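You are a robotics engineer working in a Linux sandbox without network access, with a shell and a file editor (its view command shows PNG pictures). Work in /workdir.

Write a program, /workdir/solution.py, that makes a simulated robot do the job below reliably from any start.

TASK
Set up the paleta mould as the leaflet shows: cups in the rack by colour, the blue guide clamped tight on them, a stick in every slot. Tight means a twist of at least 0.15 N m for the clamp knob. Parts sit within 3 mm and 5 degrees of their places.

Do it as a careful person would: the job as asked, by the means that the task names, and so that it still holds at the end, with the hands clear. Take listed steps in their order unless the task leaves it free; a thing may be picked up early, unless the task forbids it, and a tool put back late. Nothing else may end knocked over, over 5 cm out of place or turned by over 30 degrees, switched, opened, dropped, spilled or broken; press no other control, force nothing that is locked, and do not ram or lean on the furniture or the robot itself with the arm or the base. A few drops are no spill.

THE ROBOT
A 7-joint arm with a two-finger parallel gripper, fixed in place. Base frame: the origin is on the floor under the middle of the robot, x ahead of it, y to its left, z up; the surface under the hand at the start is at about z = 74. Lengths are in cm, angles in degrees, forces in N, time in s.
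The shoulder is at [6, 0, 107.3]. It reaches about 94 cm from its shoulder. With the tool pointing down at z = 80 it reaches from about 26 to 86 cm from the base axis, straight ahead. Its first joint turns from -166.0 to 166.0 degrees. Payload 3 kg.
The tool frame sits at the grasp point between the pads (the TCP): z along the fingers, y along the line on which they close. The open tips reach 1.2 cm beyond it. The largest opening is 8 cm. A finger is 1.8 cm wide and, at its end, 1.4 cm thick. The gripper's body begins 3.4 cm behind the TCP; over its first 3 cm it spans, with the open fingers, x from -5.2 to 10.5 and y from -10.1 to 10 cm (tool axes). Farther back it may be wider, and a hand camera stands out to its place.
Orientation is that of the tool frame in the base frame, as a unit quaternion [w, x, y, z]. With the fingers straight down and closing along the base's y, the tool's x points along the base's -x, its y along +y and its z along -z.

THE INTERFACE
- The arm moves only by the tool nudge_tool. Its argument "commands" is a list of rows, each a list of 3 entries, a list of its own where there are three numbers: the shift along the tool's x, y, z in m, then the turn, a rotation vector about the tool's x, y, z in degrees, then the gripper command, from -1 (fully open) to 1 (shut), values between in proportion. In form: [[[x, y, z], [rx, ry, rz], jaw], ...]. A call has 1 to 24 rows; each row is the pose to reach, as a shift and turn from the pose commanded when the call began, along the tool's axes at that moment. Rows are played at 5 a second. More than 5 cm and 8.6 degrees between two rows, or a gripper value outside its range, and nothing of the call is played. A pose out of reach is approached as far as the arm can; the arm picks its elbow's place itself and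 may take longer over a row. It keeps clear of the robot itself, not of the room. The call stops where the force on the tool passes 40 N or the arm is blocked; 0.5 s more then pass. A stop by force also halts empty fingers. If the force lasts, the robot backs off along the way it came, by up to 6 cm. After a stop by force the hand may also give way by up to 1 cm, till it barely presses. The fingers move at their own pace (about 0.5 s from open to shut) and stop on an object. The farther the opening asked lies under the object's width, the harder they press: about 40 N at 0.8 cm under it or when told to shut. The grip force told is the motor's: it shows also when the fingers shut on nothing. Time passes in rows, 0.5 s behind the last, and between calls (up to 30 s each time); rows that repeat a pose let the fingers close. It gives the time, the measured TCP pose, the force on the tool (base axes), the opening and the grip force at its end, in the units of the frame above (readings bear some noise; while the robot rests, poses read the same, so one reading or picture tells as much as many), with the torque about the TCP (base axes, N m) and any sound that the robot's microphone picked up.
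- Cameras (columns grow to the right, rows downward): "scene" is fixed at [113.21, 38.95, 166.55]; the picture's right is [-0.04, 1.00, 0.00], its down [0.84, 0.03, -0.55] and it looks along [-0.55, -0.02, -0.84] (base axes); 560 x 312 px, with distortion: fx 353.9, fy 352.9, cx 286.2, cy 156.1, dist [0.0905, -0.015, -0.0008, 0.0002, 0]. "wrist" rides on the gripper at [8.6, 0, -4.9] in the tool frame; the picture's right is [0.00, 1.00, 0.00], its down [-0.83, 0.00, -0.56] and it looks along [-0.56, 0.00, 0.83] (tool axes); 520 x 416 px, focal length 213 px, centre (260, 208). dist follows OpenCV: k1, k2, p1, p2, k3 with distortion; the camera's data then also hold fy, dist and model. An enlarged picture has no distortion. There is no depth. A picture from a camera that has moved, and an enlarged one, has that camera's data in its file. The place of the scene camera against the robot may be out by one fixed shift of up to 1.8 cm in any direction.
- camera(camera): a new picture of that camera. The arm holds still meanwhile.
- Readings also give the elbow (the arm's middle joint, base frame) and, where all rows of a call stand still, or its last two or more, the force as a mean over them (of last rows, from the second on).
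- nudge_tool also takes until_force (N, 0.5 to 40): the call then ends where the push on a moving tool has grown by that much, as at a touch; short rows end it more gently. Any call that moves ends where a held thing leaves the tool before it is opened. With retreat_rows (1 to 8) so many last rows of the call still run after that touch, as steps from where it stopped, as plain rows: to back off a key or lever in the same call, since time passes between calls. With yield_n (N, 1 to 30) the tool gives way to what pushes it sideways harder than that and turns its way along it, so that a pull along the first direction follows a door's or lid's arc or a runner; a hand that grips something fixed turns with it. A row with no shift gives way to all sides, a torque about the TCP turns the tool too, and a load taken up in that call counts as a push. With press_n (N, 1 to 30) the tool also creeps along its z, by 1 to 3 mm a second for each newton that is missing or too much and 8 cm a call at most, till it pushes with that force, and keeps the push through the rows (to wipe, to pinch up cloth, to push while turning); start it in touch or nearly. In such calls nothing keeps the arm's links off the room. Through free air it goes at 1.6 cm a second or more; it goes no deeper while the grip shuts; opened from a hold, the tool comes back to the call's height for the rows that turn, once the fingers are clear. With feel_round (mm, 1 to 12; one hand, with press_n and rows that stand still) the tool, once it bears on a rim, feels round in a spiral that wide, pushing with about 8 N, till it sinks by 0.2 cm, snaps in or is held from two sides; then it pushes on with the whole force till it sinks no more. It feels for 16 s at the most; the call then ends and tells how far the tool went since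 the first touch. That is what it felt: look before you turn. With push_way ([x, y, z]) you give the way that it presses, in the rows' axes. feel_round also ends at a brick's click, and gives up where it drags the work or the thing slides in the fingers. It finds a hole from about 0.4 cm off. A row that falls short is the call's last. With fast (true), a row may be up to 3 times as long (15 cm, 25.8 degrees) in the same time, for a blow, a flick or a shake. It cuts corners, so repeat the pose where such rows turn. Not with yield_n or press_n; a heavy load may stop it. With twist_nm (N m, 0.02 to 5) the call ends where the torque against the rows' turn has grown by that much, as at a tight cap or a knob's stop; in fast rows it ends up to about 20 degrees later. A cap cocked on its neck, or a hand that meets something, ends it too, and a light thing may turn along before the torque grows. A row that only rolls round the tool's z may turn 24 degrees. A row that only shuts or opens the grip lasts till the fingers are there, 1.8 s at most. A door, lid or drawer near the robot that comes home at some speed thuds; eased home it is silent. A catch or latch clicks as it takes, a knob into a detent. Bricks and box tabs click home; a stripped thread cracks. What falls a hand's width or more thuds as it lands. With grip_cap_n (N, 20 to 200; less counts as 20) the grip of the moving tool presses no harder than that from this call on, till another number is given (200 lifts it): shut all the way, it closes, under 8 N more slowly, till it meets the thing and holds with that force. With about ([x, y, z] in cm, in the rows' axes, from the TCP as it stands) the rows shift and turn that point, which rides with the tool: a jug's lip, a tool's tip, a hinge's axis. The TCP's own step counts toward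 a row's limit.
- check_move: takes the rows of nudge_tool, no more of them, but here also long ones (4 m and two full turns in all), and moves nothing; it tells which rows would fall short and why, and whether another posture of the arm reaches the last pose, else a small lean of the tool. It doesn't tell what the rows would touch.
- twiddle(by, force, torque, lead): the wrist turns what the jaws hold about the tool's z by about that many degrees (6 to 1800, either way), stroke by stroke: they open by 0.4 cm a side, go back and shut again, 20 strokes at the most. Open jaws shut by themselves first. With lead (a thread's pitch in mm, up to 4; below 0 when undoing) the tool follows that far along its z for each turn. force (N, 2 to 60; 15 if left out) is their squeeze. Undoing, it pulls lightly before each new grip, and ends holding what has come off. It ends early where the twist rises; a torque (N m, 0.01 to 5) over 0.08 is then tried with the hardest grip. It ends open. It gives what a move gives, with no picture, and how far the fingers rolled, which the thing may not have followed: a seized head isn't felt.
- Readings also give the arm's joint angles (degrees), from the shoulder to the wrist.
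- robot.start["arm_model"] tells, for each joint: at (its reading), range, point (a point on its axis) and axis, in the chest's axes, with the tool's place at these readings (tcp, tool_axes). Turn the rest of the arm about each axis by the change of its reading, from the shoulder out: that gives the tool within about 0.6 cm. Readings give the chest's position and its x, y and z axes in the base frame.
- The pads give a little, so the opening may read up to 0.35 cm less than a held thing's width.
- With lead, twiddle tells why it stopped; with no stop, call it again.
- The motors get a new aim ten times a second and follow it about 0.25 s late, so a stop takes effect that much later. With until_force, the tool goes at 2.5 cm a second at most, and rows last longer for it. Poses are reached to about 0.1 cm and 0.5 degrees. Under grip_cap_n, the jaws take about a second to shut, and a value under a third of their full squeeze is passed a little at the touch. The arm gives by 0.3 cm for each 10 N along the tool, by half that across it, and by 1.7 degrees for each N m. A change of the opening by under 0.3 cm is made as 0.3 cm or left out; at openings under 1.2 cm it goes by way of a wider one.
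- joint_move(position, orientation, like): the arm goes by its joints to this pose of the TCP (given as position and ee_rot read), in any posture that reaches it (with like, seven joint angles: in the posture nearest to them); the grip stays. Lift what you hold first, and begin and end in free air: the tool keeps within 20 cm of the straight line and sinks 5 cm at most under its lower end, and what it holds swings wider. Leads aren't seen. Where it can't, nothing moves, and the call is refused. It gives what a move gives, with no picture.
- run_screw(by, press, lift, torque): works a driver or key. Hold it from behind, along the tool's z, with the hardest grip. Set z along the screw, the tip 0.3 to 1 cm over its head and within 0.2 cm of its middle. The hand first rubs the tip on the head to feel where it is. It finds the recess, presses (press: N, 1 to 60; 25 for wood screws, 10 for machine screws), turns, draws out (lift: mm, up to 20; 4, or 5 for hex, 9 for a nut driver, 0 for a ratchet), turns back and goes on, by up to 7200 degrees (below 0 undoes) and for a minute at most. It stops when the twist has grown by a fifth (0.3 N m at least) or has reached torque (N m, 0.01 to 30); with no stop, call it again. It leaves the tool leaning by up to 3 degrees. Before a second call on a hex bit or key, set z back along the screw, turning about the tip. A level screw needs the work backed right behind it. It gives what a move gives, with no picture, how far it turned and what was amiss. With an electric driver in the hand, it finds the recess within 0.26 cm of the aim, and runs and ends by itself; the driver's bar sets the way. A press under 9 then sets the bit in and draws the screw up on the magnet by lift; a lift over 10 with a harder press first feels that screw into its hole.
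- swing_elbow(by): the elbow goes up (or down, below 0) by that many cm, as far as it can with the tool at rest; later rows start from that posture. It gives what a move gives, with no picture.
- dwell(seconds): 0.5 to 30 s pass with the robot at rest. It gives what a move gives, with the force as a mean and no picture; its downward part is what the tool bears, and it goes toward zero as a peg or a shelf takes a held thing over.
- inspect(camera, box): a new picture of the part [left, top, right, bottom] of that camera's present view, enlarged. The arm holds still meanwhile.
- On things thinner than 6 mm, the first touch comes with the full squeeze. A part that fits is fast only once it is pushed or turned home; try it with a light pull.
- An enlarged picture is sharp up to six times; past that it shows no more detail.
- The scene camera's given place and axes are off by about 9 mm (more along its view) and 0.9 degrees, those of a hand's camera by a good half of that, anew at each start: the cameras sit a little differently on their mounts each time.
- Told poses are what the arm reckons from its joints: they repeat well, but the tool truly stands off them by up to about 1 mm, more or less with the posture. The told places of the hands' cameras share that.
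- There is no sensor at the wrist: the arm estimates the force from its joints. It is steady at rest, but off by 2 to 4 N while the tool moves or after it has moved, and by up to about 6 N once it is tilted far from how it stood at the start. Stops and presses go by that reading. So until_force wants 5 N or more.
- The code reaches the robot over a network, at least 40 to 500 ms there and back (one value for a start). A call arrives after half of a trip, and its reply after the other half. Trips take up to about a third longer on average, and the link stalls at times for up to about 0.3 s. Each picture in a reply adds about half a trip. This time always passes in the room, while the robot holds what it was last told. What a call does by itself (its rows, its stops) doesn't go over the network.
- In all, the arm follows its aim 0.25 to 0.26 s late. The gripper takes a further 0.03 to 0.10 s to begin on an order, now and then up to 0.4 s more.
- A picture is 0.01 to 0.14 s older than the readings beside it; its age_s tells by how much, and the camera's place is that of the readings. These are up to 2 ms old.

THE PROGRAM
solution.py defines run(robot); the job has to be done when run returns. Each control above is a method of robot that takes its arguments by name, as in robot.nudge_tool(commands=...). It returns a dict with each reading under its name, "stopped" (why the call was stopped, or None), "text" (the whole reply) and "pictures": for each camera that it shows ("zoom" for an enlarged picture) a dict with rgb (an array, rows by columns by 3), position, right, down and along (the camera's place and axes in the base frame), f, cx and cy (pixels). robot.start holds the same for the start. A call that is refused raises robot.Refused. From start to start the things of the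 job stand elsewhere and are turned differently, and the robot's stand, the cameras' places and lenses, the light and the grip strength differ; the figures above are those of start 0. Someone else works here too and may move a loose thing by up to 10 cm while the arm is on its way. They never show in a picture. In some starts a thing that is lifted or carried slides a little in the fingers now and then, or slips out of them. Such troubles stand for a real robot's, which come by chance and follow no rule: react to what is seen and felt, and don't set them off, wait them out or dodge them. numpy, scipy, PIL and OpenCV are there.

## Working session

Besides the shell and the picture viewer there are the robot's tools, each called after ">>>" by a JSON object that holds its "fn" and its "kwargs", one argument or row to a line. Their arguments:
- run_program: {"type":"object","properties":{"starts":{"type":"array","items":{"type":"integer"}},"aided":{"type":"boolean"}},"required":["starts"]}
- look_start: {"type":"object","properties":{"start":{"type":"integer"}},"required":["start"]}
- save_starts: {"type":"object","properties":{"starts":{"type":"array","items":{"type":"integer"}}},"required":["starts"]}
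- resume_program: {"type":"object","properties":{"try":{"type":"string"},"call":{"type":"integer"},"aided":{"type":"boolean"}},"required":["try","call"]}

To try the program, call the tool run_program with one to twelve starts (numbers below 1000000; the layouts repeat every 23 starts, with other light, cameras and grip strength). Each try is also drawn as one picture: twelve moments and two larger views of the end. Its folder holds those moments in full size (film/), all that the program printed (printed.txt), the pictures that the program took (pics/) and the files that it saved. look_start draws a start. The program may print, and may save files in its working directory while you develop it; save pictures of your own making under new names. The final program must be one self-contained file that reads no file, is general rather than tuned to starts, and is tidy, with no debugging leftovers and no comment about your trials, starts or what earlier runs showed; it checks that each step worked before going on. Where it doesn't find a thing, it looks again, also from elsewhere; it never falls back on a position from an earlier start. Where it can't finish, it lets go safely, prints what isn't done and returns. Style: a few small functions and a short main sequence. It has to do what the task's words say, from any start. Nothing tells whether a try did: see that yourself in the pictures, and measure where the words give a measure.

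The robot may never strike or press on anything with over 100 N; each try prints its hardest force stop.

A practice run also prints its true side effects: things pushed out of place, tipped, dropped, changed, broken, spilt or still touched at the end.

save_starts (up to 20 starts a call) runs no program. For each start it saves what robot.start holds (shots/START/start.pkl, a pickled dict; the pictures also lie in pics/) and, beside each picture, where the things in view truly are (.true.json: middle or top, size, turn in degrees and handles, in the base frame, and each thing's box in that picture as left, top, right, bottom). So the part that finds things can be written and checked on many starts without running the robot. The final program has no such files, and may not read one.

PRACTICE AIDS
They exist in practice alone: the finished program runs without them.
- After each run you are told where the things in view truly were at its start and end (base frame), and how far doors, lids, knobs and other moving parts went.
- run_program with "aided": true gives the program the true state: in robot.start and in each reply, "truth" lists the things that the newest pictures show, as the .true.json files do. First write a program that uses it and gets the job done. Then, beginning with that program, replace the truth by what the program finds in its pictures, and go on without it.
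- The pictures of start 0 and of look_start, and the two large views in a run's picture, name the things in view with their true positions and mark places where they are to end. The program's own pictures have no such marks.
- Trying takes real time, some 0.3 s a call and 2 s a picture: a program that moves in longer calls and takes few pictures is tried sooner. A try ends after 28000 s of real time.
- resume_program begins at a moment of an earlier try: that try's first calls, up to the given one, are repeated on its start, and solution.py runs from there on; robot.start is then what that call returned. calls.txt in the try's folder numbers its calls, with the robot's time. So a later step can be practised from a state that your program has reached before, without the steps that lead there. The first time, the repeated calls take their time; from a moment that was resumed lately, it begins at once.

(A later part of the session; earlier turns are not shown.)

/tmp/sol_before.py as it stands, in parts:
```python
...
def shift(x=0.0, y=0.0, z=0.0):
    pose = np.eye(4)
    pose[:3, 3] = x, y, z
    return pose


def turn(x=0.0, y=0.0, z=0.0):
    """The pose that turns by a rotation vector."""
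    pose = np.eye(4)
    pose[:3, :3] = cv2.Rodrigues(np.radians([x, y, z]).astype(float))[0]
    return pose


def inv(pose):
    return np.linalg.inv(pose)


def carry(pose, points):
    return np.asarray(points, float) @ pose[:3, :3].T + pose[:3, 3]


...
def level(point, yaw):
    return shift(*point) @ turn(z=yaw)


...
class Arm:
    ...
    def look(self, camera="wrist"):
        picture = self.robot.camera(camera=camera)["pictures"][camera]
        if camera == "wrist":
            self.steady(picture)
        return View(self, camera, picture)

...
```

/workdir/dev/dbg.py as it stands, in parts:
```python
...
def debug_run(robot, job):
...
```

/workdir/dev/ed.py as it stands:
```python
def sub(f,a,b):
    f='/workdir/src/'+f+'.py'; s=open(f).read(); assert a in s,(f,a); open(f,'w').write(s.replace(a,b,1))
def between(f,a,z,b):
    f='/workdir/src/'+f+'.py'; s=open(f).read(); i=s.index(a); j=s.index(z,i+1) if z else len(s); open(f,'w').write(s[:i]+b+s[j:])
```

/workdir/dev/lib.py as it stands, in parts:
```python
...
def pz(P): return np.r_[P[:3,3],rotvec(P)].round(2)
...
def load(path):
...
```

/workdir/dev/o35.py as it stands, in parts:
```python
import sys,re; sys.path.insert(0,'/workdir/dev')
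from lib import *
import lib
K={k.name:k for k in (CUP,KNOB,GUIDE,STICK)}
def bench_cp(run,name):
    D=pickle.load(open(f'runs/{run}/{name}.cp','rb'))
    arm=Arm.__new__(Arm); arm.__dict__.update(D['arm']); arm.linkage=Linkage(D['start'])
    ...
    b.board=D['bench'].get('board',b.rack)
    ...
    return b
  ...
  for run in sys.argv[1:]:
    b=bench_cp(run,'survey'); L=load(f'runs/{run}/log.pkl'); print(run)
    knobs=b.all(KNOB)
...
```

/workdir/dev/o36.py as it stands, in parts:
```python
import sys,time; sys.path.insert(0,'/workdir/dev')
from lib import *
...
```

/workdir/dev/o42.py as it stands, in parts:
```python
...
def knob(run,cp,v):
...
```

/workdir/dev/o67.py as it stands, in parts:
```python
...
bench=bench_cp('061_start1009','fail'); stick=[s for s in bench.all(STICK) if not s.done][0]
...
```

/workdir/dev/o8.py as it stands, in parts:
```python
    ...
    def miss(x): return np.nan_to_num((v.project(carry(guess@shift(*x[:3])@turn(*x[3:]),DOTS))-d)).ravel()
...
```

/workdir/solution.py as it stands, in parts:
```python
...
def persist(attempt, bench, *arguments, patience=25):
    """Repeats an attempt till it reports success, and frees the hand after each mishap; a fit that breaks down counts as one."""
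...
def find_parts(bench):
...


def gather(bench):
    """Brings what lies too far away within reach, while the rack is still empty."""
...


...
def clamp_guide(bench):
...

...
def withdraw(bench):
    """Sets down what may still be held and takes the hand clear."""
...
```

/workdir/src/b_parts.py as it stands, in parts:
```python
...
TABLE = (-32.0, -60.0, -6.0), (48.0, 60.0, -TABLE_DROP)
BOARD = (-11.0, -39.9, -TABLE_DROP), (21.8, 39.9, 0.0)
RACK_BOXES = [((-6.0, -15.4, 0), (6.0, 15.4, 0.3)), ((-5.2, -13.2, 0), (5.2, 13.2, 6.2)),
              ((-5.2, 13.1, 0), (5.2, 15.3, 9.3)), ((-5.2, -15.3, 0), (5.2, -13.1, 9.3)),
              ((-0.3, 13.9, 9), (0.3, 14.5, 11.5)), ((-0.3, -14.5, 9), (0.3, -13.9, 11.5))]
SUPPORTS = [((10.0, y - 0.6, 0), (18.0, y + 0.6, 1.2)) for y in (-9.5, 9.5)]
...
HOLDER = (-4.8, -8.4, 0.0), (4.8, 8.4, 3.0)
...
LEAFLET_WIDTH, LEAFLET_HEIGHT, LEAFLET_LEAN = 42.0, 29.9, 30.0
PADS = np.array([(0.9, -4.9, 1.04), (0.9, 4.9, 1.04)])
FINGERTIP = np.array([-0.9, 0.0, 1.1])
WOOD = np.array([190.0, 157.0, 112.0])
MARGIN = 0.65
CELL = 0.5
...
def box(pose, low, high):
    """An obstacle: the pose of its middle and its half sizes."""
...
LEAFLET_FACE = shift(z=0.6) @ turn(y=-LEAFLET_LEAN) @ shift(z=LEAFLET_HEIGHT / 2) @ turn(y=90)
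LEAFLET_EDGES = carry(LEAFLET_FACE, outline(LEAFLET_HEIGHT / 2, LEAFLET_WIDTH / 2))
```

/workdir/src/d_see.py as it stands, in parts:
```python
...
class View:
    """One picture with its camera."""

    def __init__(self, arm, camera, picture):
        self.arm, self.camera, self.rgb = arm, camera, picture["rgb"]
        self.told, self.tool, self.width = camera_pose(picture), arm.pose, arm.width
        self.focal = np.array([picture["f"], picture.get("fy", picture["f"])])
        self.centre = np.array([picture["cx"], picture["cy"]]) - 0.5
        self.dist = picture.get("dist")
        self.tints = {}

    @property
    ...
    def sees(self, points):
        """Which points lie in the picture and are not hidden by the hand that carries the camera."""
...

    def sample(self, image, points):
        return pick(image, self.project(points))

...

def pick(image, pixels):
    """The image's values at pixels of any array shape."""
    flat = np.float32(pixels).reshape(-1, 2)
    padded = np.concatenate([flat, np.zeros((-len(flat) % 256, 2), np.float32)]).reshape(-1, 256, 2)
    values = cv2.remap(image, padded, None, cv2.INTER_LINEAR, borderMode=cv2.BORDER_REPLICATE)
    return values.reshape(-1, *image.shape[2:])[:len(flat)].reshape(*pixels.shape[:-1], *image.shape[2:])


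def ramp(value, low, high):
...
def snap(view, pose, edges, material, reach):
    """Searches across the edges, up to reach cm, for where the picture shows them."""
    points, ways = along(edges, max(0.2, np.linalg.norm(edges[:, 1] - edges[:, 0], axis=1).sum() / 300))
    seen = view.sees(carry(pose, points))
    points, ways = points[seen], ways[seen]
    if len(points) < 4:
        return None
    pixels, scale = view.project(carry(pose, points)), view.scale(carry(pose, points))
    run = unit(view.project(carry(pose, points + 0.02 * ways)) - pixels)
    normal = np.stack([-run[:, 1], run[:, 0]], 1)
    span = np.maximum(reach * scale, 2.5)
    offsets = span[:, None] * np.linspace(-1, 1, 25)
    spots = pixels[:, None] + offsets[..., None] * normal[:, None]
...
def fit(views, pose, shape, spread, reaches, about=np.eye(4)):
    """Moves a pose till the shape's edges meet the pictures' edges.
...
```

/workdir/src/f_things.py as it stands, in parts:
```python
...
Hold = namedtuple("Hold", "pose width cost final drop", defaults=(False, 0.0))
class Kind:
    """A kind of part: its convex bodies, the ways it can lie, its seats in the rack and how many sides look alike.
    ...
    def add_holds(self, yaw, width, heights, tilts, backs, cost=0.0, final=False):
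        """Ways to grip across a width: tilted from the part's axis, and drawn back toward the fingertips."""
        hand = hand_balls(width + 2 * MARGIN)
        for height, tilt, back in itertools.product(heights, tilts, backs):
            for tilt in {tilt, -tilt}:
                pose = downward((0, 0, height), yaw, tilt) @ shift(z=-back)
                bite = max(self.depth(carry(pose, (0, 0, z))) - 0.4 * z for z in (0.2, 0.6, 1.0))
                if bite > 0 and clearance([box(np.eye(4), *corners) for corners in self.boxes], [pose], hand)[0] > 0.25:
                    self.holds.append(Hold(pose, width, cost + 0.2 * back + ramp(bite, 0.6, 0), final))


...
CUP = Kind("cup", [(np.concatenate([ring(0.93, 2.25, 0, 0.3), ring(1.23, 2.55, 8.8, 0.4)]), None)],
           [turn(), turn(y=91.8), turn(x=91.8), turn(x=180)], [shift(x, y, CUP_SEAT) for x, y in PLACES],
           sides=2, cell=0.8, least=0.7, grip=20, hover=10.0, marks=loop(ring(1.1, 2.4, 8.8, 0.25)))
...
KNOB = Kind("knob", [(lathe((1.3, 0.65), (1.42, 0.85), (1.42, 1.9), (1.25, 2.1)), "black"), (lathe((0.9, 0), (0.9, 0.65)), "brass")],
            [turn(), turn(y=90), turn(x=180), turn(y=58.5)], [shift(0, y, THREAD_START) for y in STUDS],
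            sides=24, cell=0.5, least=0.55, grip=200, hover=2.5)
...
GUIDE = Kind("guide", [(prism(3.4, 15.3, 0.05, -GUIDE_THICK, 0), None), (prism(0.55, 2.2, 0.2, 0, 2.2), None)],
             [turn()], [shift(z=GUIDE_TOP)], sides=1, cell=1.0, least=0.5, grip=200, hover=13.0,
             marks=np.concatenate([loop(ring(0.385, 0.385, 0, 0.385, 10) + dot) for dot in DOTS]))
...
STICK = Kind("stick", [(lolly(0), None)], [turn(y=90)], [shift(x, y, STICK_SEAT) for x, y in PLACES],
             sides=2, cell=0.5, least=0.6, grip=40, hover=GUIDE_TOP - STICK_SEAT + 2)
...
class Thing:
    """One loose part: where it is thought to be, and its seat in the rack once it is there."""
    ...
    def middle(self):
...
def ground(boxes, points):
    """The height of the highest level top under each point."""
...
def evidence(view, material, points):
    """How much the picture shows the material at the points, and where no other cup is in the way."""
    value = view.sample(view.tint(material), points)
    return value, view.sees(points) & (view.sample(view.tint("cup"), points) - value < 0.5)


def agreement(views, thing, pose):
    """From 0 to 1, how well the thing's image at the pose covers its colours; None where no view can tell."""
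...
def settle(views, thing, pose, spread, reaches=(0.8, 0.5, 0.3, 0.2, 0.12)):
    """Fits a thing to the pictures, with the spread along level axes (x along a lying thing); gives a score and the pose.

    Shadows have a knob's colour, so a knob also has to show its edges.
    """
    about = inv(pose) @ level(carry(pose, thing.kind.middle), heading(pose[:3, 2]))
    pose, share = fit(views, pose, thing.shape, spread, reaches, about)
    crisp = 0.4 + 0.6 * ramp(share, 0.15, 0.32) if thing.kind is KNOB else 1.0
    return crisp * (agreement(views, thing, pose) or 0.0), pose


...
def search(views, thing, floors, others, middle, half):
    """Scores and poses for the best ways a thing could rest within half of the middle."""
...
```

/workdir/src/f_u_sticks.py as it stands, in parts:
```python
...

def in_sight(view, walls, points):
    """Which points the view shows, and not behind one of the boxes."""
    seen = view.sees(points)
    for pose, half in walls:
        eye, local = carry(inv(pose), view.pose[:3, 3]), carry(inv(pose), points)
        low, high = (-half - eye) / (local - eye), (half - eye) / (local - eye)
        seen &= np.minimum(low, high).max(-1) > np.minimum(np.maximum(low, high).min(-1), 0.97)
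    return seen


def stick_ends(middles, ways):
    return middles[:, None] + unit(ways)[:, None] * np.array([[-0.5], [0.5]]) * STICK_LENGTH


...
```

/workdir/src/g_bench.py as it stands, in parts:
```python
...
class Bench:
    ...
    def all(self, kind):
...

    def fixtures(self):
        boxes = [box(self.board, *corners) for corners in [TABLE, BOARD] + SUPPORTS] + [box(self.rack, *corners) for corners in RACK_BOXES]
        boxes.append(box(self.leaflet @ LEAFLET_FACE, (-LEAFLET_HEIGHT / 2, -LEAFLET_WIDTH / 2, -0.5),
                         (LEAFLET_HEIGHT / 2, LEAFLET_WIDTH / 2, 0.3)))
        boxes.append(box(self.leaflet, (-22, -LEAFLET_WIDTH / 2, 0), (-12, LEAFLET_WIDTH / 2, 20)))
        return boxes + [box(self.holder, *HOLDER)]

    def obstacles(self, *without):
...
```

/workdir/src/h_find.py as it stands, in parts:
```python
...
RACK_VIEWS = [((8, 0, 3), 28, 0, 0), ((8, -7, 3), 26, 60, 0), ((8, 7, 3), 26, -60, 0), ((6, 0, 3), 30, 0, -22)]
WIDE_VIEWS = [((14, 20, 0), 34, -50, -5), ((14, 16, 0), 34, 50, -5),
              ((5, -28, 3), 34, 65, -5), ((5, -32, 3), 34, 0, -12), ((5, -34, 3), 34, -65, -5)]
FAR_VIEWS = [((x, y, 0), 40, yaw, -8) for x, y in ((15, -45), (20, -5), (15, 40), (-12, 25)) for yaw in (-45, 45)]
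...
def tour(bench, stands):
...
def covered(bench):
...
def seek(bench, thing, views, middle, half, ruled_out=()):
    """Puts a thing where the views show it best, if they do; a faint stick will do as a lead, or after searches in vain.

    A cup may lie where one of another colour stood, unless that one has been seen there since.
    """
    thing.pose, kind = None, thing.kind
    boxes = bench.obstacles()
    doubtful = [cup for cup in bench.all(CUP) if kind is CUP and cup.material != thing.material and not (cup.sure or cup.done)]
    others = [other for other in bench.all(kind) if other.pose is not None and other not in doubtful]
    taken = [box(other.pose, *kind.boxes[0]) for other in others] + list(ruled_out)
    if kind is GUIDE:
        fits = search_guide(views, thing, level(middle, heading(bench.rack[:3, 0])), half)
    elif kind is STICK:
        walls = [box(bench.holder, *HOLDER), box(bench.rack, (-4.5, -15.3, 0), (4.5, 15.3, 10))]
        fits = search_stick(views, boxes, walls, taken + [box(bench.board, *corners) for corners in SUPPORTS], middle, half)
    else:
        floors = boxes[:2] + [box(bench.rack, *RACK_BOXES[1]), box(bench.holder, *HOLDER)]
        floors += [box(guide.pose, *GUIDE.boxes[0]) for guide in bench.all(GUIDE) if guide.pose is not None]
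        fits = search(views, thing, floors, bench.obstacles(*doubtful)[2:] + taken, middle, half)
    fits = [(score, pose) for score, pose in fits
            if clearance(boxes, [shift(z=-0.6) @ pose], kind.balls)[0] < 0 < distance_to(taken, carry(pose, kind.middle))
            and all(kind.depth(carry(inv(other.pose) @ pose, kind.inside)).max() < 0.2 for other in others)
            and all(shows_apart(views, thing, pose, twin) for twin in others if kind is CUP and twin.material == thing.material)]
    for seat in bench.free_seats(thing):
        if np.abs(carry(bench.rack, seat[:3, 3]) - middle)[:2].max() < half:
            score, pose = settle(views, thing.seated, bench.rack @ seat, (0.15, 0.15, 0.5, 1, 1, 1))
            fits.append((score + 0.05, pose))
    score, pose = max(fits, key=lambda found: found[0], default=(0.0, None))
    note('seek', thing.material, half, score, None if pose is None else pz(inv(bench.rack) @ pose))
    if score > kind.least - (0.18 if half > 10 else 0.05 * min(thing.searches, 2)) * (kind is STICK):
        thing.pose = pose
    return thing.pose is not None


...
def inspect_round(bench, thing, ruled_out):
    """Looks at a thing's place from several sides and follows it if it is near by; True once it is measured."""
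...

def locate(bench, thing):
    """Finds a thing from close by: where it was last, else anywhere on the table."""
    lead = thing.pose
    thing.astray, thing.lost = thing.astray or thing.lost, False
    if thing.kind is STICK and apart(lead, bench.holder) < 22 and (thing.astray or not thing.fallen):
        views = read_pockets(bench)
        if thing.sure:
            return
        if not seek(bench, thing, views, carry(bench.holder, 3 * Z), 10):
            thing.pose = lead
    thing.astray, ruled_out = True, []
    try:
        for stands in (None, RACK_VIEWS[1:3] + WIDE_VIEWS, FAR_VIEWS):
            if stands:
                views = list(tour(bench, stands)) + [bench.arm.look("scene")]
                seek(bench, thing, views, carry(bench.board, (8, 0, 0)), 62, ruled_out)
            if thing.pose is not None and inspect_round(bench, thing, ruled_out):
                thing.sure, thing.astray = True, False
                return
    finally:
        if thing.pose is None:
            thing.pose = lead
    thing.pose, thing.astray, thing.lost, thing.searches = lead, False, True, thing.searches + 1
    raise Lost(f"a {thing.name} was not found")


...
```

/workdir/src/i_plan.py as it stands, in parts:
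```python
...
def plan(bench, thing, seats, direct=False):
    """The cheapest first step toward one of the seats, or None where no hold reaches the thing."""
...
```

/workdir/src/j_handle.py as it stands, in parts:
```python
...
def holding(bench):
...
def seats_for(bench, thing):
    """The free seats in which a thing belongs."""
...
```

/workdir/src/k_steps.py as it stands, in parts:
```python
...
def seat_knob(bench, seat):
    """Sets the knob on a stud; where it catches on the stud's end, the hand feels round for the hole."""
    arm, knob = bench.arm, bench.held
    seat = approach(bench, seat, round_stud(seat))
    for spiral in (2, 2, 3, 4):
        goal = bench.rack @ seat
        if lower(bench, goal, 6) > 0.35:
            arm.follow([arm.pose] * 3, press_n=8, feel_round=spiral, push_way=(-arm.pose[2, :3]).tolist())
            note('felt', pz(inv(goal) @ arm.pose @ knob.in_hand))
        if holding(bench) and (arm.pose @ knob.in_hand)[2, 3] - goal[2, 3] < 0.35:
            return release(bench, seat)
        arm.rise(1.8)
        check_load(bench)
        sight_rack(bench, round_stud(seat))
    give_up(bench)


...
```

```bash
cd /workdir && cat > /tmp/e1.py <<'E'
import sys; sys.path.insert(0,'/workdir/dev')
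from ed import *
# holds from which the seat can't be measured are not final
sub('f_things','''        """Ways to grip across a width: tilted from the part's axis, and drawn back toward the fingertips."""''',
'''        """Ways to grip across a width: tilted from the part's axis, and drawn back toward the fingertips.

        A final hold is one to seat the part from; for that the camera has to look down on the seat.
        """''')
sub('f_things','''self.holds.append(Hold(pose, width, cost + 0.2 * back + ramp(bite, 0.6, 0), final))''',
'''self.holds.append(Hold(pose, width, cost + 0.2 * back + ramp(bite, 0.6, 0), final and pose[2, :3] @ GAZE < -0.4))''')
sub('b_parts','''FINGERTIP = np.array([-0.9, 0.0, 1.1])
''','''FINGERTIP = np.array([-0.9, 0.0, 1.1])
GAZE = np.array([-0.56, 0.0, 0.83])
''')
# no letting go after a slide off the stud
sub('k_steps','''    """Sets the knob on a stud; where it catches on the stud's end, the hand feels round for the hole."""''',
'''    """Sets the knob on a stud; where it catches, the hand feels round for the hole. One that sinks far to one side has slid off."""''')
sub('k_steps','''        if holding(bench) and (arm.pose @ knob.in_hand)[2, 3] - goal[2, 3] < 0.35:''',
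'''        miss = (arm.pose @ knob.in_hand - goal)[:3, 3]
        if holding(bench) and miss[2] < 0.35 and np.hypot(*miss[:2]) < 0.42:''')
# views that know their walls
between('f_u_sticks','def in_sight(view, walls, points):','def stick_ends','')
sub('d_see','''    """One picture with its camera."""

    def __init__''','''    """One picture with its camera, and the boxes that are known to block it."""

    walls = ()

    def __init__''')
sub('d_see','''    def sample(self, image, points):''','''    def behind(self, walls):
        view = copy.copy(self)
        view.walls = walls
        return view

    def sample(self, image, points):''')
sub('d_see','''def pick(image, pixels):''','''def in_sight(view, walls, points):
    """Which points the view shows, and not behind one of the boxes."""
    seen = view.sees(points)
    for pose, half in walls:
        eye, local = carry(inv(pose), view.pose[:3, 3]), carry(inv(pose), points[seen])
        low, high = (-half - eye) / (local - eye), (half - eye) / (local - eye)
        seen[seen.copy()] = np.minimum(low, high).max(-1) > np.minimum(np.maximum(low, high).min(-1), 0.97)
    return seen


def pick(image, pixels):''')
sub('f_things','''    """How much the picture shows the material at the points, and where no other cup is in the way."""''',
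'''    """How much the picture shows the material at the points, and where no wall and no other cup is in the way."""''')
sub('f_things','''return value, view.sees(points) & (view.sample''','''return value, in_sight(view, view.walls, points) & (view.sample''')
sub('g_bench','''    def fixtures(self):
        boxes = [box(self.board, *corners) for corners in [TABLE, BOARD] + SUPPORTS] + [box(self.rack, *corners) for corners in RACK_BOXES]
        boxes.append(box(self.leaflet @ LEAFLET_FACE, (-LEAFLET_HEIGHT / 2, -LEAFLET_WIDTH / 2, -0.5),
                         (LEAFLET_HEIGHT / 2, LEAFLET_WIDTH / 2, 0.3)))
''','''    def fixtures(self):
        boxes = [box(self.board, *corners) for corners in [TABLE, BOARD] + SUPPORTS] + [box(self.rack, *corners) for corners in RACK_BOXES]
        boxes.append(box(self.leaflet @ LEAFLET_FACE, *LEAFLET))
''')
sub('b_parts','''LEAFLET_EDGES = ''','''LEAFLET = (-LEAFLET_HEIGHT / 2, -LEAFLET_WIDTH / 2, -0.5), (LEAFLET_HEIGHT / 2, LEAFLET_WIDTH / 2, 0.3)
LEAFLET_EDGES = ''')
sub('h_find','''        fits = search(views, thing, floors, bench.obstacles(*doubtful)[2:] + taken, middle, half)''',
'''        walls = [box(bench.holder, *HOLDER), box(bench.leaflet @ LEAFLET_FACE, *LEAFLET)]
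        walls += [box(bench.rack, (-4.5, -15.3, 0), (4.5, 15.3, 10))] if covered(bench) else [box(bench.rack, *end) for end in RACK_BOXES[2:4]]
        screened = [view.behind(walls) for view in views] if kind is KNOB else views
        fits = search(screened, thing, floors, bench.obstacles(*doubtful)[2:] + taken, middle, half)''')
E
python3 /tmp/e1.py && python3 dev/o36.py && python3 - <<'E'
import sys; sys.path.insert(0,'/workdir/dev')
from lib import *
for k in (CUP,KNOB,GUIDE): print(k.name,sorted({round(float(np.degrees(np.arcsin(-h.pose[2,:3]@GAZE/np.linalg.norm(GAZE))))) for h in k.holds if h.final}),sum(h.final for h in k.holds))
E
```

```text
    seek knob 20 0.57 [  1.08 -18.39   2.11 166.01 -69.57  -0.  ]
(756, 759, 763) True 2.7
    seek knob 62 0.7 [ 22.6   59.47  -0.66  31.51   7.46 -47.41]
(768, 771, 774, 777, 780, 782, 785, 786) True 11.2
    seek knob 62 0.63 [  1.11 -18.34   2.07 166.01 -69.58  -0.  ]
(821, 824, 827, 831, 833, 836, 838, 841, 842) True 13.1
cup [32, 44, 56, 68, 80] 20
knob [28, 41, 56, 71, 76, 84] 13
guide [56] 2
```

```bash
cd /workdir && cat > /tmp/e2.py <<'E'
import sys; sys.path.insert(0,'/workdir/dev')
from ed import *
sub('h_find','''if they do; a faint stick will do as a lead, or after searches in vain.''','''if they do; a faint stick or knob will do as a lead, or after searches in vain.''')
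sub('h_find','''min(thing.searches, 2)) * (kind is STICK):''','''min(thing.searches, 2)) * {STICK: 1, KNOB: 0.5}.get(kind, 0):''')
sub('h_find','''def locate(bench, thing):''','''def scour(bench, thing, stands, ruled_out):
    """Tours the table and inspects the likeliest places one after another; True once the thing is measured."""
    views = list(tour(bench, stands)) + [bench.arm.look("scene")]
    for _ in range(3):
        if not seek(bench, thing, views, carry(bench.board, (8, 0, 0)), 62, ruled_out):
            break
        lead = box(thing.pose, thing.kind.low, thing.kind.high)
        with contextlib.suppress(Trouble):
            if inspect_round(bench, thing, ruled_out):
                return True
        ruled_out.append(lead)
    return False


def locate(bench, thing):''')
between('h_find','''        for stands in (None, RACK_VIEWS[1:3] + WIDE_VIEWS, FAR_VIEWS):''','''    finally:
        if thing.pose is None:''','''        if (thing.pose is not None and inspect_round(bench, thing, ruled_out)
                or any(scour(bench, thing, stands, ruled_out) for stands in (RACK_VIEWS[1:3] + WIDE_VIEWS, FAR_VIEWS))):
            thing.sure, thing.astray = True, False
            return
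''')
E
python3 /tmp/e2.py && sed -n '/^def scour/,/^def survey/p' src/h_find.py && cat > dev/o38.py <<'E'
import sys,time,os; sys.path.insert(0,'/workdir/dev')
from lib import *
import lib
from o35 import bench_cp
out=[]
lib.note=lambda *a:out.append(round(a[3],2))
for run in sys.argv[1:]:
  try:
    b=bench_cp(run,'survey'); L=load(f'runs/{run}/log.pkl'); W=L['wide'][-9:-3]
    for v in W: v.arm=b.arm
    knobs=b.all(KNOB); old=[k.pose for k in knobs]; out.clear()
    for k in knobs: k.pose=None
    for k in knobs+[Thing(KNOB,'knob')]: seek(b,k,W,carry(b.board,(15,18,0)),32)
    print(run,out,[None if k.pose is None else round(min([np.linalg.norm(k.middle-carry(o,KNOB.middle)) for o in old if o is not None]),2) for k in knobs],flush=True)
  except Exception as e: print(run,'x',repr(e)[:60])
E
R=$(cd runs; for d in 04[2-9]* 05* 06* 071*; do [ -f $d/survey.cp -a -f $d/log.pkl ] && echo $d; done); nproc; echo $R | xargs -n 10 -P 3 python3 dev/o38.py
```

```text
def scour(bench, thing, stands, ruled_out):
    """Tours the table and inspects the likeliest places one after another; True once the thing is measured."""
    views = list(tour(bench, stands)) + [bench.arm.look("scene")]
    for _ in range(3):
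        if not seek(bench, thing, views, carry(bench.board, (8, 0, 0)), 62, ruled_out):
            break
        lead = box(thing.pose, thing.kind.low, thing.kind.high)
        with contextlib.suppress(Trouble):
            if inspect_round(bench, thing, ruled_out):
                return True
        ruled_out.append(lead)
    return False


def locate(bench, thing):
    """Finds a thing from close by: where it was last, else anywhere on the table."""
    lead = thing.pose
    thing.astray, thing.lost = thing.astray or thing.lost, False
    if thing.kind is STICK and apart(lead, bench.holder) < 22 and (thing.astray or not thing.fallen):
        views = read_pockets(bench)
        if thing.sure:
            return
        if not seek(bench, thing, views, carry(bench.holder, 3 * Z), 10):
            thing.pose = lead
    thing.astray, ruled_out = True, []
    try:
        if (thing.pose is not None and inspect_round(bench, thing, ruled_out)
                or any(scour(bench, thing, stands, ruled_out) for stands in (RACK_VIEWS[1:3] + WIDE_VIEWS, FAR_VIEWS))):
            thing.sure, thing.astray = True, False
            return
    finally:
        if thing.pose is None:
            thing.pose = lead
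    thing.pose, thing.astray, thing.lost, thing.searches = lead, False, True, thing.searches + 1
    raise Lost(f"a {thing.name} was not found")


def survey(bench):
2
044_start56 [np.float64(0.81), np.float64(0.75), np.float64(0.67)] [np.float64(0.0), np.float64(0.0)]
056_start14 [np.float64(0.76), np.float64(0.69), np.float64(0.62)] [np.float64(0.0), np.float64(0.0)]
042_start52 [np.float64(0.85), np.float64(0.83), np.float64(0.57)] [np.float64(0.0), np.float64(0.0)]
044_start79 [np.float64(0.79), np.float64(0.78), np.float64(0.53)] [np.float64(0.0), np.float64(0.0)]
056_start29 [np.float64(0.8), np.float64(0.78), np.float64(0.52)] [np.float64(0.0), np.float64(0.0)]
042_start56 [np.float64(0.81), np.float64(0.76), np.float64(0.63)] [np.float64(0.0), np.float64(0.0)]
044_start86 [np.float64(0.83), np.float64(0.76), np.float64(0.63)] [np.float64(0.0), np.float64(0.0)]
060_start1006 [np.float64(0.83), np.float64(0.75), np.float64(0.61)] [np.float64(0.0), np.float64(0.0)]
042_start57 [np.float64(0.83), np.float64(0.74), np.float64(0.42)] [np.float64(0.0), np.float64(0.0)]
045_start14 [np.float64(0.77), np.float64(0.68), np.float64(0.54)] [np.float64(0.0), np.float64(0.0)]
060_start1009 [np.float64(0.83), np.float64(0.75), np.float64(0.44)] [np.float64(0.0), np.float64(0.0)]
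042_start62 [np.float64(0.8), np.float64(0.79), np.float64(0.64)] [np.float64(0.0), np.float64(0.0)]
045_start29 [np.float64(0.82), np.float64(0.8), np.float64(0.49)] [np.float64(0.0), np.float64(0.0)]
060_start1010 [np.float64(0.77), np.float64(0.6), np.float64(0.65)] [np.float64(0.0), np.float64(0.0)]
042_start63 [np.float64(0.87), np.float64(0.86), np.float64(0.72)] [np.float64(0.0), np.float64(0.0)]
052_start106 [np.float64(0.79), np.float64(0.73), np.float64(0.51)] [np.float64(0.0), np.float64(0.0)]
060_start56 [np.float64(0.81), np.float64(0.76), np.float64(0.67)] [np.float64(0.0), np.float64(0.0)]
042_start65 [np.float64(0.85), np.float64(0.81), np.float64(0.51)] [np.float64(0.0), np.float64(0.0)]
052_start15 [np.float64(0.82), np.float64(0.81), np.float64(0.62)] [np.float64(0.0), np.float64(0.0)]
065_start1 [np.float64(0.83), np.float64(0.82), np.float64(0.52)] [np.float64(0.0), np.float64(0.0)]
042_start68 [np.float64(0.77), np.float64(0.76), np.float64(0.64)] [np.float64(0.0), np.float64(0.0)]
052_start176 [np.float64(0.8), np.float64(0.79), np.float64(0.64)] [np.float64(0.0), np.float64(0.0)]
065_start3 [np.float64(0.77), np.float64(0.77), np.float64(0.62)] [np.float64(0.0), np.float64(0.0)]
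043_start56 [np.float64(0.81), np.float64(0.76), np.float64(0.61)] [np.float64(0.0), np.float64(0.0)]
052_start268 [np.float64(0.83), np.float64(0.81), np.float64(0.57)] [np.float64(0.0), np.float64(0.0)]
067_start1021 [np.float64(0.75), np.float64(0.73), np.float64(0.62)] [np.float64(0.0), np.float64(0.0)]
043_start61 [np.float64(0.79), np.float64(0.76), np.float64(0.64)] [np.float64(0.0), np.float64(0.0)]
052_start313 [np.float64(0.81), np.float64(0.71), np.float64(0.59)] [np.float64(0.0), np.float64(0.0)]
071_start1035 [np.float64(0.8), np.float64(0.66), np.float64(0.63)] [np.float64(0.0), np.float64(0.0)]
043_start63 [np.float64(0.87), np.float64(0.85), np.float64(0.71)] [np.float64(0.0), np.float64(0.0)]
```

```bash
cd /workdir && cat > dev/o39.py <<'E'
import sys,time,os; sys.path.insert(0,'/workdir/dev')
from lib import *
import lib
from o35 import bench_cp
out=[]
lib.note=lambda *a:out.append(round(float(a[3]),2))
behind=View.behind
for run in sys.argv[1:]:
    b=bench_cp(run,'survey'); L=load(f'runs/{run}/log.pkl'); W=L['wide'][-9:-3]
    for v in W: v.arm=b.arm
    knobs=b.all(KNOB); s=''
    for k in knobs:
        s+=' true %.2f/%.2f'%(agreement(W,k,k.pose),fit(W,k.pose,k.shape,[.01]*6,[.12])[1])
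    for f in (lambda v,w:v, behind):
        View.behind=f; k=Thing(KNOB,'knob'); out.clear()
        seek(b,k,W,carry(b.board,(15,18,0)),32)
        s+=f' | {out[0]}' + ('' if k.pose is None else ' sh %.2f seen %d at %s'%(fit(W,k.pose,k.shape,[.01]*6,[.12])[1],sum(v.sees(k.middle[None])[0] for v in W),carry(inv(b.rack),k.middle).round(0)))
    print(run,s,flush=True)
E
R=$(cd runs; for d in 04[2-5]* 052* 060* 071*; do [ -f $d/survey.cp -a -f $d/log.pkl ] && echo $d; done); echo $R | xargs -n 13 -P 2 python3 dev/o39.py
```

```text
045_start14  true 0.77/0.72 true 0.68/0.69 | 0.54 sh 0.35 seen 3 at [48. 50.  0.] | 0.54 sh 0.35 seen 3 at [48. 50.  0.]
042_start52  true 0.85/1.00 true 0.81/0.90 | 0.57 sh 0.36 seen 3 at [48. 38. -0.] | 0.57 sh 0.36 seen 3 at [48. 38. -0.]
045_start29  true 0.82/0.93 true 0.78/0.87 | 0.49 sh 0.32 seen 5 at [ 2. -8.  8.] | 0.49 sh 0.32 seen 5 at [ 2. -8.  8.]
042_start56  true 0.81/0.83 true 0.76/0.86 | 0.63 sh 0.39 seen 5 at [-2. -8.  7.] | 0.63 sh 0.39 seen 5 at [-2. -8.  7.]
052_start106  true 0.79/0.98 true 0.73/0.81 | 0.51 sh 0.42 seen 4 at [-3. -8.  7.] | 0.51 sh 0.42 seen 4 at [-3. -8.  7.]
042_start57  true 0.83/0.95 true 0.74/0.72 | 0.42 | 0.42
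052_start15  true 0.82/0.93 true 0.81/0.98 | 0.62 sh 0.38 seen 5 at [-3. -8.  6.] | 0.62 sh 0.38 seen 5 at [-3. -8.  6.]
042_start62  true 0.80/0.88 true 0.79/0.87 | 0.64 sh 0.35 seen 5 at [-2. -8.  6.] | 0.64 sh 0.35 seen 5 at [-2. -8.  6.]
052_start176  true 0.80/0.89 true 0.79/0.92 | 0.64 sh 0.32 seen 5 at [-2. -8.  7.] | 0.64 sh 0.32 seen 5 at [-2. -8.  7.]
042_start63  true 0.87/0.94 true 0.86/0.92 | 0.72 sh 0.38 seen 3 at [48. 49.  0.] | 0.72 sh 0.38 seen 3 at [48. 49.  0.]
052_start268  true 0.83/0.91 true 0.81/0.86 | 0.57 sh 0.39 seen 2 at [48. 31.  0.] | 0.57 sh 0.39 seen 2 at [48. 31.  0.]
042_start65  true 0.85/0.93 true 0.81/0.90 | 0.51 sh 0.30 seen 2 at [48. 11. -0.] | 0.51 sh 0.30 seen 2 at [48. 11. -0.]
052_start313  true 0.81/0.86 true 0.71/0.68 | 0.59 sh 0.34 seen 4 at [49. 50. -0.] | 0.59 sh 0.34 seen 4 at [49. 50. -0.]
042_start68  true 0.77/0.78 true 0.76/0.76 | 0.64 sh 0.43 seen 5 at [-2. -8.  6.] | 0.64 sh 0.43 seen 5 at [-2. -8.  6.]
060_start1006  true 0.83/0.91 true 0.75/0.91 | 0.61 sh 0.36 seen 4 at [-2. -8.  6.] | 0.61 sh 0.36 seen 4 at [-2. -8.  6.]
043_start56  true 0.81/0.81 true 0.76/0.82 | 0.61 sh 0.31 seen 4 at [ 3. -8.  7.] | 0.61 sh 0.31 seen 4 at [ 3. -8.  7.]
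060_start1009  true 0.83/0.75 true 0.75/0.70 | 0.44 | 0.44
043_start61  true 0.79/0.91 true 0.76/0.94 | 0.64 sh 0.34 seen 5 at [-3. -8.  6.] | 0.64 sh 0.34 seen 5 at [-3. -8.  6.]
060_start1010  true 0.77/0.81 true 0.66/0.80 | 0.65 sh 0.34 seen 5 at [-3. -8.  7.] | 0.65 sh 0.34 seen 5 at [-3. -8.  7.]
043_start63  true 0.87/0.94 true 0.85/0.93 | 0.71 sh 0.35 seen 3 at [48. 49.  0.] | 0.71 sh 0.35 seen 3 at [48. 49.  0.]
060_start56  true 0.81/0.82 true 0.76/0.84 | 0.67 sh 0.31 seen 2 at [48. 46.  0.] | 0.67 sh 0.31 seen 2 at [48. 46.  0.]
044_start56  true 0.81/0.79 true 0.75/0.79 | 0.67 sh 0.34 seen 2 at [48. 46.  0.] | 0.67 sh 0.34 seen 2 at [48. 46.  0.]
071_start1035  true 0.80/0.82 true 0.66/0.82 | 0.63 sh 0.34 seen 4 at [-3. -8.  7.] | 0.63 sh 0.34 seen 4 at [-3. -8.  7.]
044_start79  true 0.79/0.86 true 0.78/0.93 | 0.53 sh 0.37 seen 4 at [49. 47. -1.] | 0.53 sh 0.37 seen 4 at [49. 47. -1.]
044_start86  true 0.83/0.91 true 0.76/0.95 | 0.63 sh 0.39 seen 5 at [-2. -8.  7.] | 0.63 sh 0.39 seen 5 at [-2. -8.  7.]
```

```bash
cd /workdir && cat > /tmp/e3.py <<'E'
import sys; sys.path.insert(0,'/workdir/dev')
from ed import *
sub('h_find','''if they do; a faint stick or knob will do as a lead, or after searches in vain.''','''if they do; a faint stick will do as a lead, or after searches in vain.''')
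sub('h_find','''min(thing.searches, 2)) * {STICK: 1, KNOB: 0.5}.get(kind, 0):''','''min(thing.searches, 2)) * (kind is STICK):''')
sub('f_things','''crisp = 0.4 + 0.6 * ramp(share, 0.15, 0.32) if''','''crisp = 0.4 + 0.6 * ramp(share, 0.15, 0.32) + 0.25 * ramp(share, 0.45, 0.65) if''')
sub('d_see','''    seen = view.sees(carry(pose, points))
    points, ways''','''    seen = in_sight(view, view.walls, carry(pose, points))
    points, ways''')
E
python3 /tmp/e3.py && python3 dev/o36.py; R=$(cd runs; for d in 04[2-5]* 052* 060* 065* 067* 071*; do [ -f $d/survey.cp -a -f $d/log.pkl ] && echo $d; done); echo $R | xargs -n 15 -P 2 python3 dev/o38.py | sed 's/np.float64//g' | tr -d '()' | paste - -; grep -n "settle(\|\.least" src/*.py | cut -c1-160
```

```text
    seek knob 20 0.72 [  1.08 -18.4    2.11 165.12 -71.65  -0.  ]
(756, 759, 763) True 2.7
    seek knob 62 0.76 [ 22.6   59.47  -0.66  31.51   7.46 -47.41]
(768, 771, 774, 777, 780, 782, 785, 786) True 11.1
    seek knob 62 0.78 [  1.1  -18.34   2.08 166.26 -68.97  -0.  ]
(821, 824, 827, 831, 833, 836, 838, 841, 842) True 13.1
052_start106 [0.99, 0.91, 0.51] [0.0, 0.0]	042_start52 [1.06, 1.04, 0.57] [0.0, 0.0]
052_start15 [1.03, 1.01, 0.62] [0.0, 0.0]	042_start56 [1.01, 0.96, 0.63] [0.0, 0.0]
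052_start176 [1.0, 0.99, 0.64] [0.0, 0.0]	042_start57 [1.04, 0.92, 0.42] [0.0, 0.0]
052_start268 [1.04, 1.01, 0.57] [0.0, 0.0]	042_start62 [1.0, 0.99, 0.64] [0.0, 0.0]
052_start313 [1.01, 0.89, 0.61] [0.0, 0.0]	042_start63 [1.08, 1.07, 0.72] [0.0, 0.0]
060_start1006 [1.04, 0.94, 0.61] [0.0, 0.0]	042_start65 [1.06, 1.01, 0.51] [0.0, 0.0]
060_start1009 [1.03, 0.93, 0.44] [0.0, 0.0]	042_start68 [0.96, 0.95, 0.64] [0.0, 0.0]
060_start1010 [0.96, 0.77, 0.65] [0.0, 0.01]	043_start56 [1.01, 0.95, 0.61] [0.0, 0.0]
060_start56 [1.01, 0.94, 0.67] [0.0, 0.0]	043_start61 [0.99, 0.95, 0.64] [0.0, 0.0]
065_start1 [1.04, 1.03, 0.52] [0.0, 0.0]	043_start63 [1.08, 1.06, 0.71] [0.0, 0.0]
065_start3 [0.96, 0.96, 0.62] [0.0, 0.0]	044_start56 [1.01, 0.94, 0.67] [0.0, 0.0]
067_start1021 [0.93, 0.91, 0.72] [0.0, 0.0]	044_start79 [0.99, 0.98, 0.53] [0.0, 0.0]
071_start1035 [1.0, 0.83, 0.63] [0.0, 0.0]	044_start86 [1.04, 0.95, 0.63] [0.0, 0.0]
045_start14 [0.96, 0.85, 0.54] [0.0, 0.0]	045_start29 [1.02, 1.0, 0.49] [0.0, 0.01]
src/f_things.py:16:        self.least, self.grip, self.hover, self.holds = least, grip, hover, []
src/f_things.py:186:def settle(views, thing, pose, spread, reaches=(0.8, 0.5, 0.3, 0.2, 0.12)):
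src/f_things.py:203:            score, pose = settle(views, guide, pose, (0.6, 0.6, 0.8, 5, 5, 5), (1.0, 0.8, 0.5, 0.3, 0.2, 0.12))
src/f_things.py:248:    fits = [settle(views, thing, pose, (1, 1, 0.05, 0, 0, 20)) for score, pose in guesses[:24] if score > 0.25 * guesses[0][0]]
src/f_things.py:250:    leaning = [settle(views, thing, pose, (1, 1, 1, 20, 20, 20), (1.2, 1.2, 0.8, 0.8, 0.5, 0.3, 0.2, 0.12)) for _, pose in fits[:4]]
src/h_find.py:139:            score, pose = settle(views, thing.seated, bench.rack @ seat, (0.15, 0.15, 0.5, 1, 1, 1))
src/h_find.py:143:    if score > kind.least - (0.18 if half > 10 else 0.05 * min(thing.searches, 2)) * (kind is STICK):
src/j_handle.py:22:    score, pose = settle([close], thing, thing.pose, (0.7, 0.7, 0.03, 0, 0, 10))
src/j_handle.py:25:    if score > thing.kind.least + 0.15:
src/j_handle.py:27:    elif score < thing.kind.least - 0.2 or apart(pose, thing.pose) > 0.5:
src/j_handle.py:51:        if len(fits) > 1 and score > thing.kind.least and share > 0.4:
src/j_handle.py:55:    if score < thing.kind.least - 0.15:
src/j_handle.py:132:    score, thing.pose = settle([close_up(bench, thing)], thing, pose, (0.7, 0.7, 0.03, 0, 0, 10))
src/k_steps.py:41:    return settle([view], thing.seated, bench.rack @ seat, (0.15, 0.15, 0.4, 1, 1, 2), (0.5, 0.3, 0.2, 0.12))
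src/k_steps.py:50:    thing.sure = score > thing.kind.least and sits(bench, thing, seat)
src/k_steps.py:259:        if score < STUB.least:
```

```bash
cd /workdir && cat > dev/o40.py <<'E'
import sys,time,os; sys.path.insert(0,'/workdir/dev')
from lib import *
import lib
from o35 import bench_cp
lib.note=lambda *a:None
new=list(KNOB.holds)
old=[h._replace(final=True) if i<15+8 and False else h for i,h in enumerate(new)]
K2=Kind("knob",KNOB.bodies,[turn()],[],24,.5,.5)
K2.add_holds(0, 2.8, (1.4,), (0,), (0.25,), final=True); K2.add_holds(0, 2.8, (1.4,), (15, 28, 40, 48), (0.25, 0.6), 0.3, final=True)
old=[h._replace(final=i<len(K2.holds)) for i,h in enumerate(new)]
rng=np.random.default_rng(1)
for run in sys.argv[1:]:
    b=bench_cp(run,'survey')
    for t in b.all(CUP): t.pose=None
    for t in b.all(CUP): t.seat=seats_for(b,t)[0]; t.pose=b.rack@t.seat
    g=b.all(GUIDE)[0]; g.seat=GUIDE.seats[0]; g.pose=b.rack@g.seat
    k0,k=b.all(KNOB); k0.seat=KNOB.seats[rng.integers(2)]; k0.pose=b.rack@shift(z=-.65)@k0.seat
    spot_=np.r_[k.middle[:2],ground(b.obstacles(k),k.middle)]
    for ri in (1,2,3):
        P=level(spot_,rng.uniform(0,360))@KNOB.rests[ri]; s=''
        for holds in (old,new):
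            KNOB.holds=holds; k.pose=P; seq=[]
            for n in range(7):
                st=plan(b,k,seats_for(b,k))
                if st is None: seq.append('NONE'); break
                seq.append('%d%s'%(round(pz(st.hold.pose)[4]),'' if st.seat is not None else ('g' if st.stop[2,3]>84 else 'b')+('u' if st.stop[2,2]>.9 else 'l')))
                if n==0: c=st.cost
                if st.seat is not None: break
                k.pose=st.stop
            s+=f' | {c:.1f} '+' '.join(seq)
        print(run,ri,s,flush=True)
E
echo 042_start52 042_start56 042_start57 042_start62 042_start63 042_start65 042_start68 044_start79 044_start86 045_start14 060_start1006 060_start1009 060_start1010 071_start1035 | xargs -n 7 -P 2 python3 dev/o40.py
```

```text
044_start79 1  | 6.1 -90gl 140 | 6.1 -90gl -140
042_start52 1  | 2.9 132 | 6.1 -90gl -140
044_start79 2  | 8.8 40gl 140 | 9.1 -28gl -132
044_start79 3  | 1.7 -140 | 1.7 -140
042_start52 2  | 8.8 40gl 132 | 9.0 -28gl -132
042_start52 3  | 1.6 152 | 1.6 152
044_start86 1  | 6.1 90gl 140 | 6.3 90gl -132
042_start56 1  | 6.7 -90gl 140 | 6.7 -90gl -140
042_start56 2  | 6.7 NONE | 6.7 NONE
044_start86 2  | 8.7 40gl 140 | 12.1 40gl 140gu 180
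042_start56 3  | 3.7 132 | 7.1 118gu 180
042_start57 1  | 7.1 NONE | 7.1 NONE
042_start57 2  | 7.1 NONE | 7.1 NONE
044_start86 3  | 6.2 -118gu 180 | 6.2 -118gu 180
042_start57 3  | 7.1 NONE | 7.1 NONE
045_start14 1  | 6.2 NONE | 6.2 NONE
045_start14 2  | 6.2 NONE | 6.2 NONE
045_start14 3  | 1.9 -140 | 1.9 -140
042_start62 1  | 6.4 90gl 140 | 6.4 -90gl -140
060_start1006 1  | 7.1 75gl 140 | 7.5 -75gl -140
060_start1006 2  | 8.6 40gl 140 | 9.0 -28gl -132
042_start62 2  | 8.8 -28gl 132 | 9.0 -28gl -132
060_start1006 3  | 2.4 -132 | 2.4 -132
042_start62 3  | 1.9 -132 | 1.9 -132
060_start1009 1  | 2.4 NONE | 2.4 NONE
042_start63 1  | 1.9 NONE | 1.9 NONE
042_start63 2  | 1.9 NONE | 1.9 NONE
042_start63 3  | 1.9 NONE | 1.9 NONE
060_start1009 2  | 10.2 40gl 140 | 11.2 40gl 152
060_start1009 3  | 11.2 NONE | 11.2 NONE
060_start1010 1  | 11.2 NONE | 11.2 NONE
042_start65 1  | 6.1 90gl 140 | 6.2 90gl 152
060_start1010 2  | 11.2 NONE | 11.2 NONE
060_start1010 3  | 11.2 NONE | 11.2 NONE
071_start1035 1  | 11.2 NONE | 11.2 NONE
071_start1035 2  | 11.2 NONE | 11.2 NONE
071_start1035 3  | 11.2 NONE | 11.2 NONE
042_start65 2  | 8.8 -28gl -132 | 8.8 -28gl -132
042_start65 3  | 1.6 -152 | 1.6 -152
042_start68 1  | 6.7 75gl 140 | 7.3 75gl -132
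042_start68 2  | 8.8 -28gl -132 | 8.8 -28gl -132
042_start68 3  | 1.9 -140 | 1.9 -140
```

```bash
cd /workdir && cat > dev/t20.py <<'E'

def job(bench):
    find_parts(bench)
    gather(bench)
    persist(install, bench, bench.all(GUIDE), seat_guide)
    clamp_guide(bench)
    withdraw(bench)

def run(robot):
    debug_run(robot, job)
E
dev/mk t20 && wc -l solution.py && df -h /workdir | tail -1
```

```text
2477 solution.py
/dev/vda        252G   18G   64G  22% /
```

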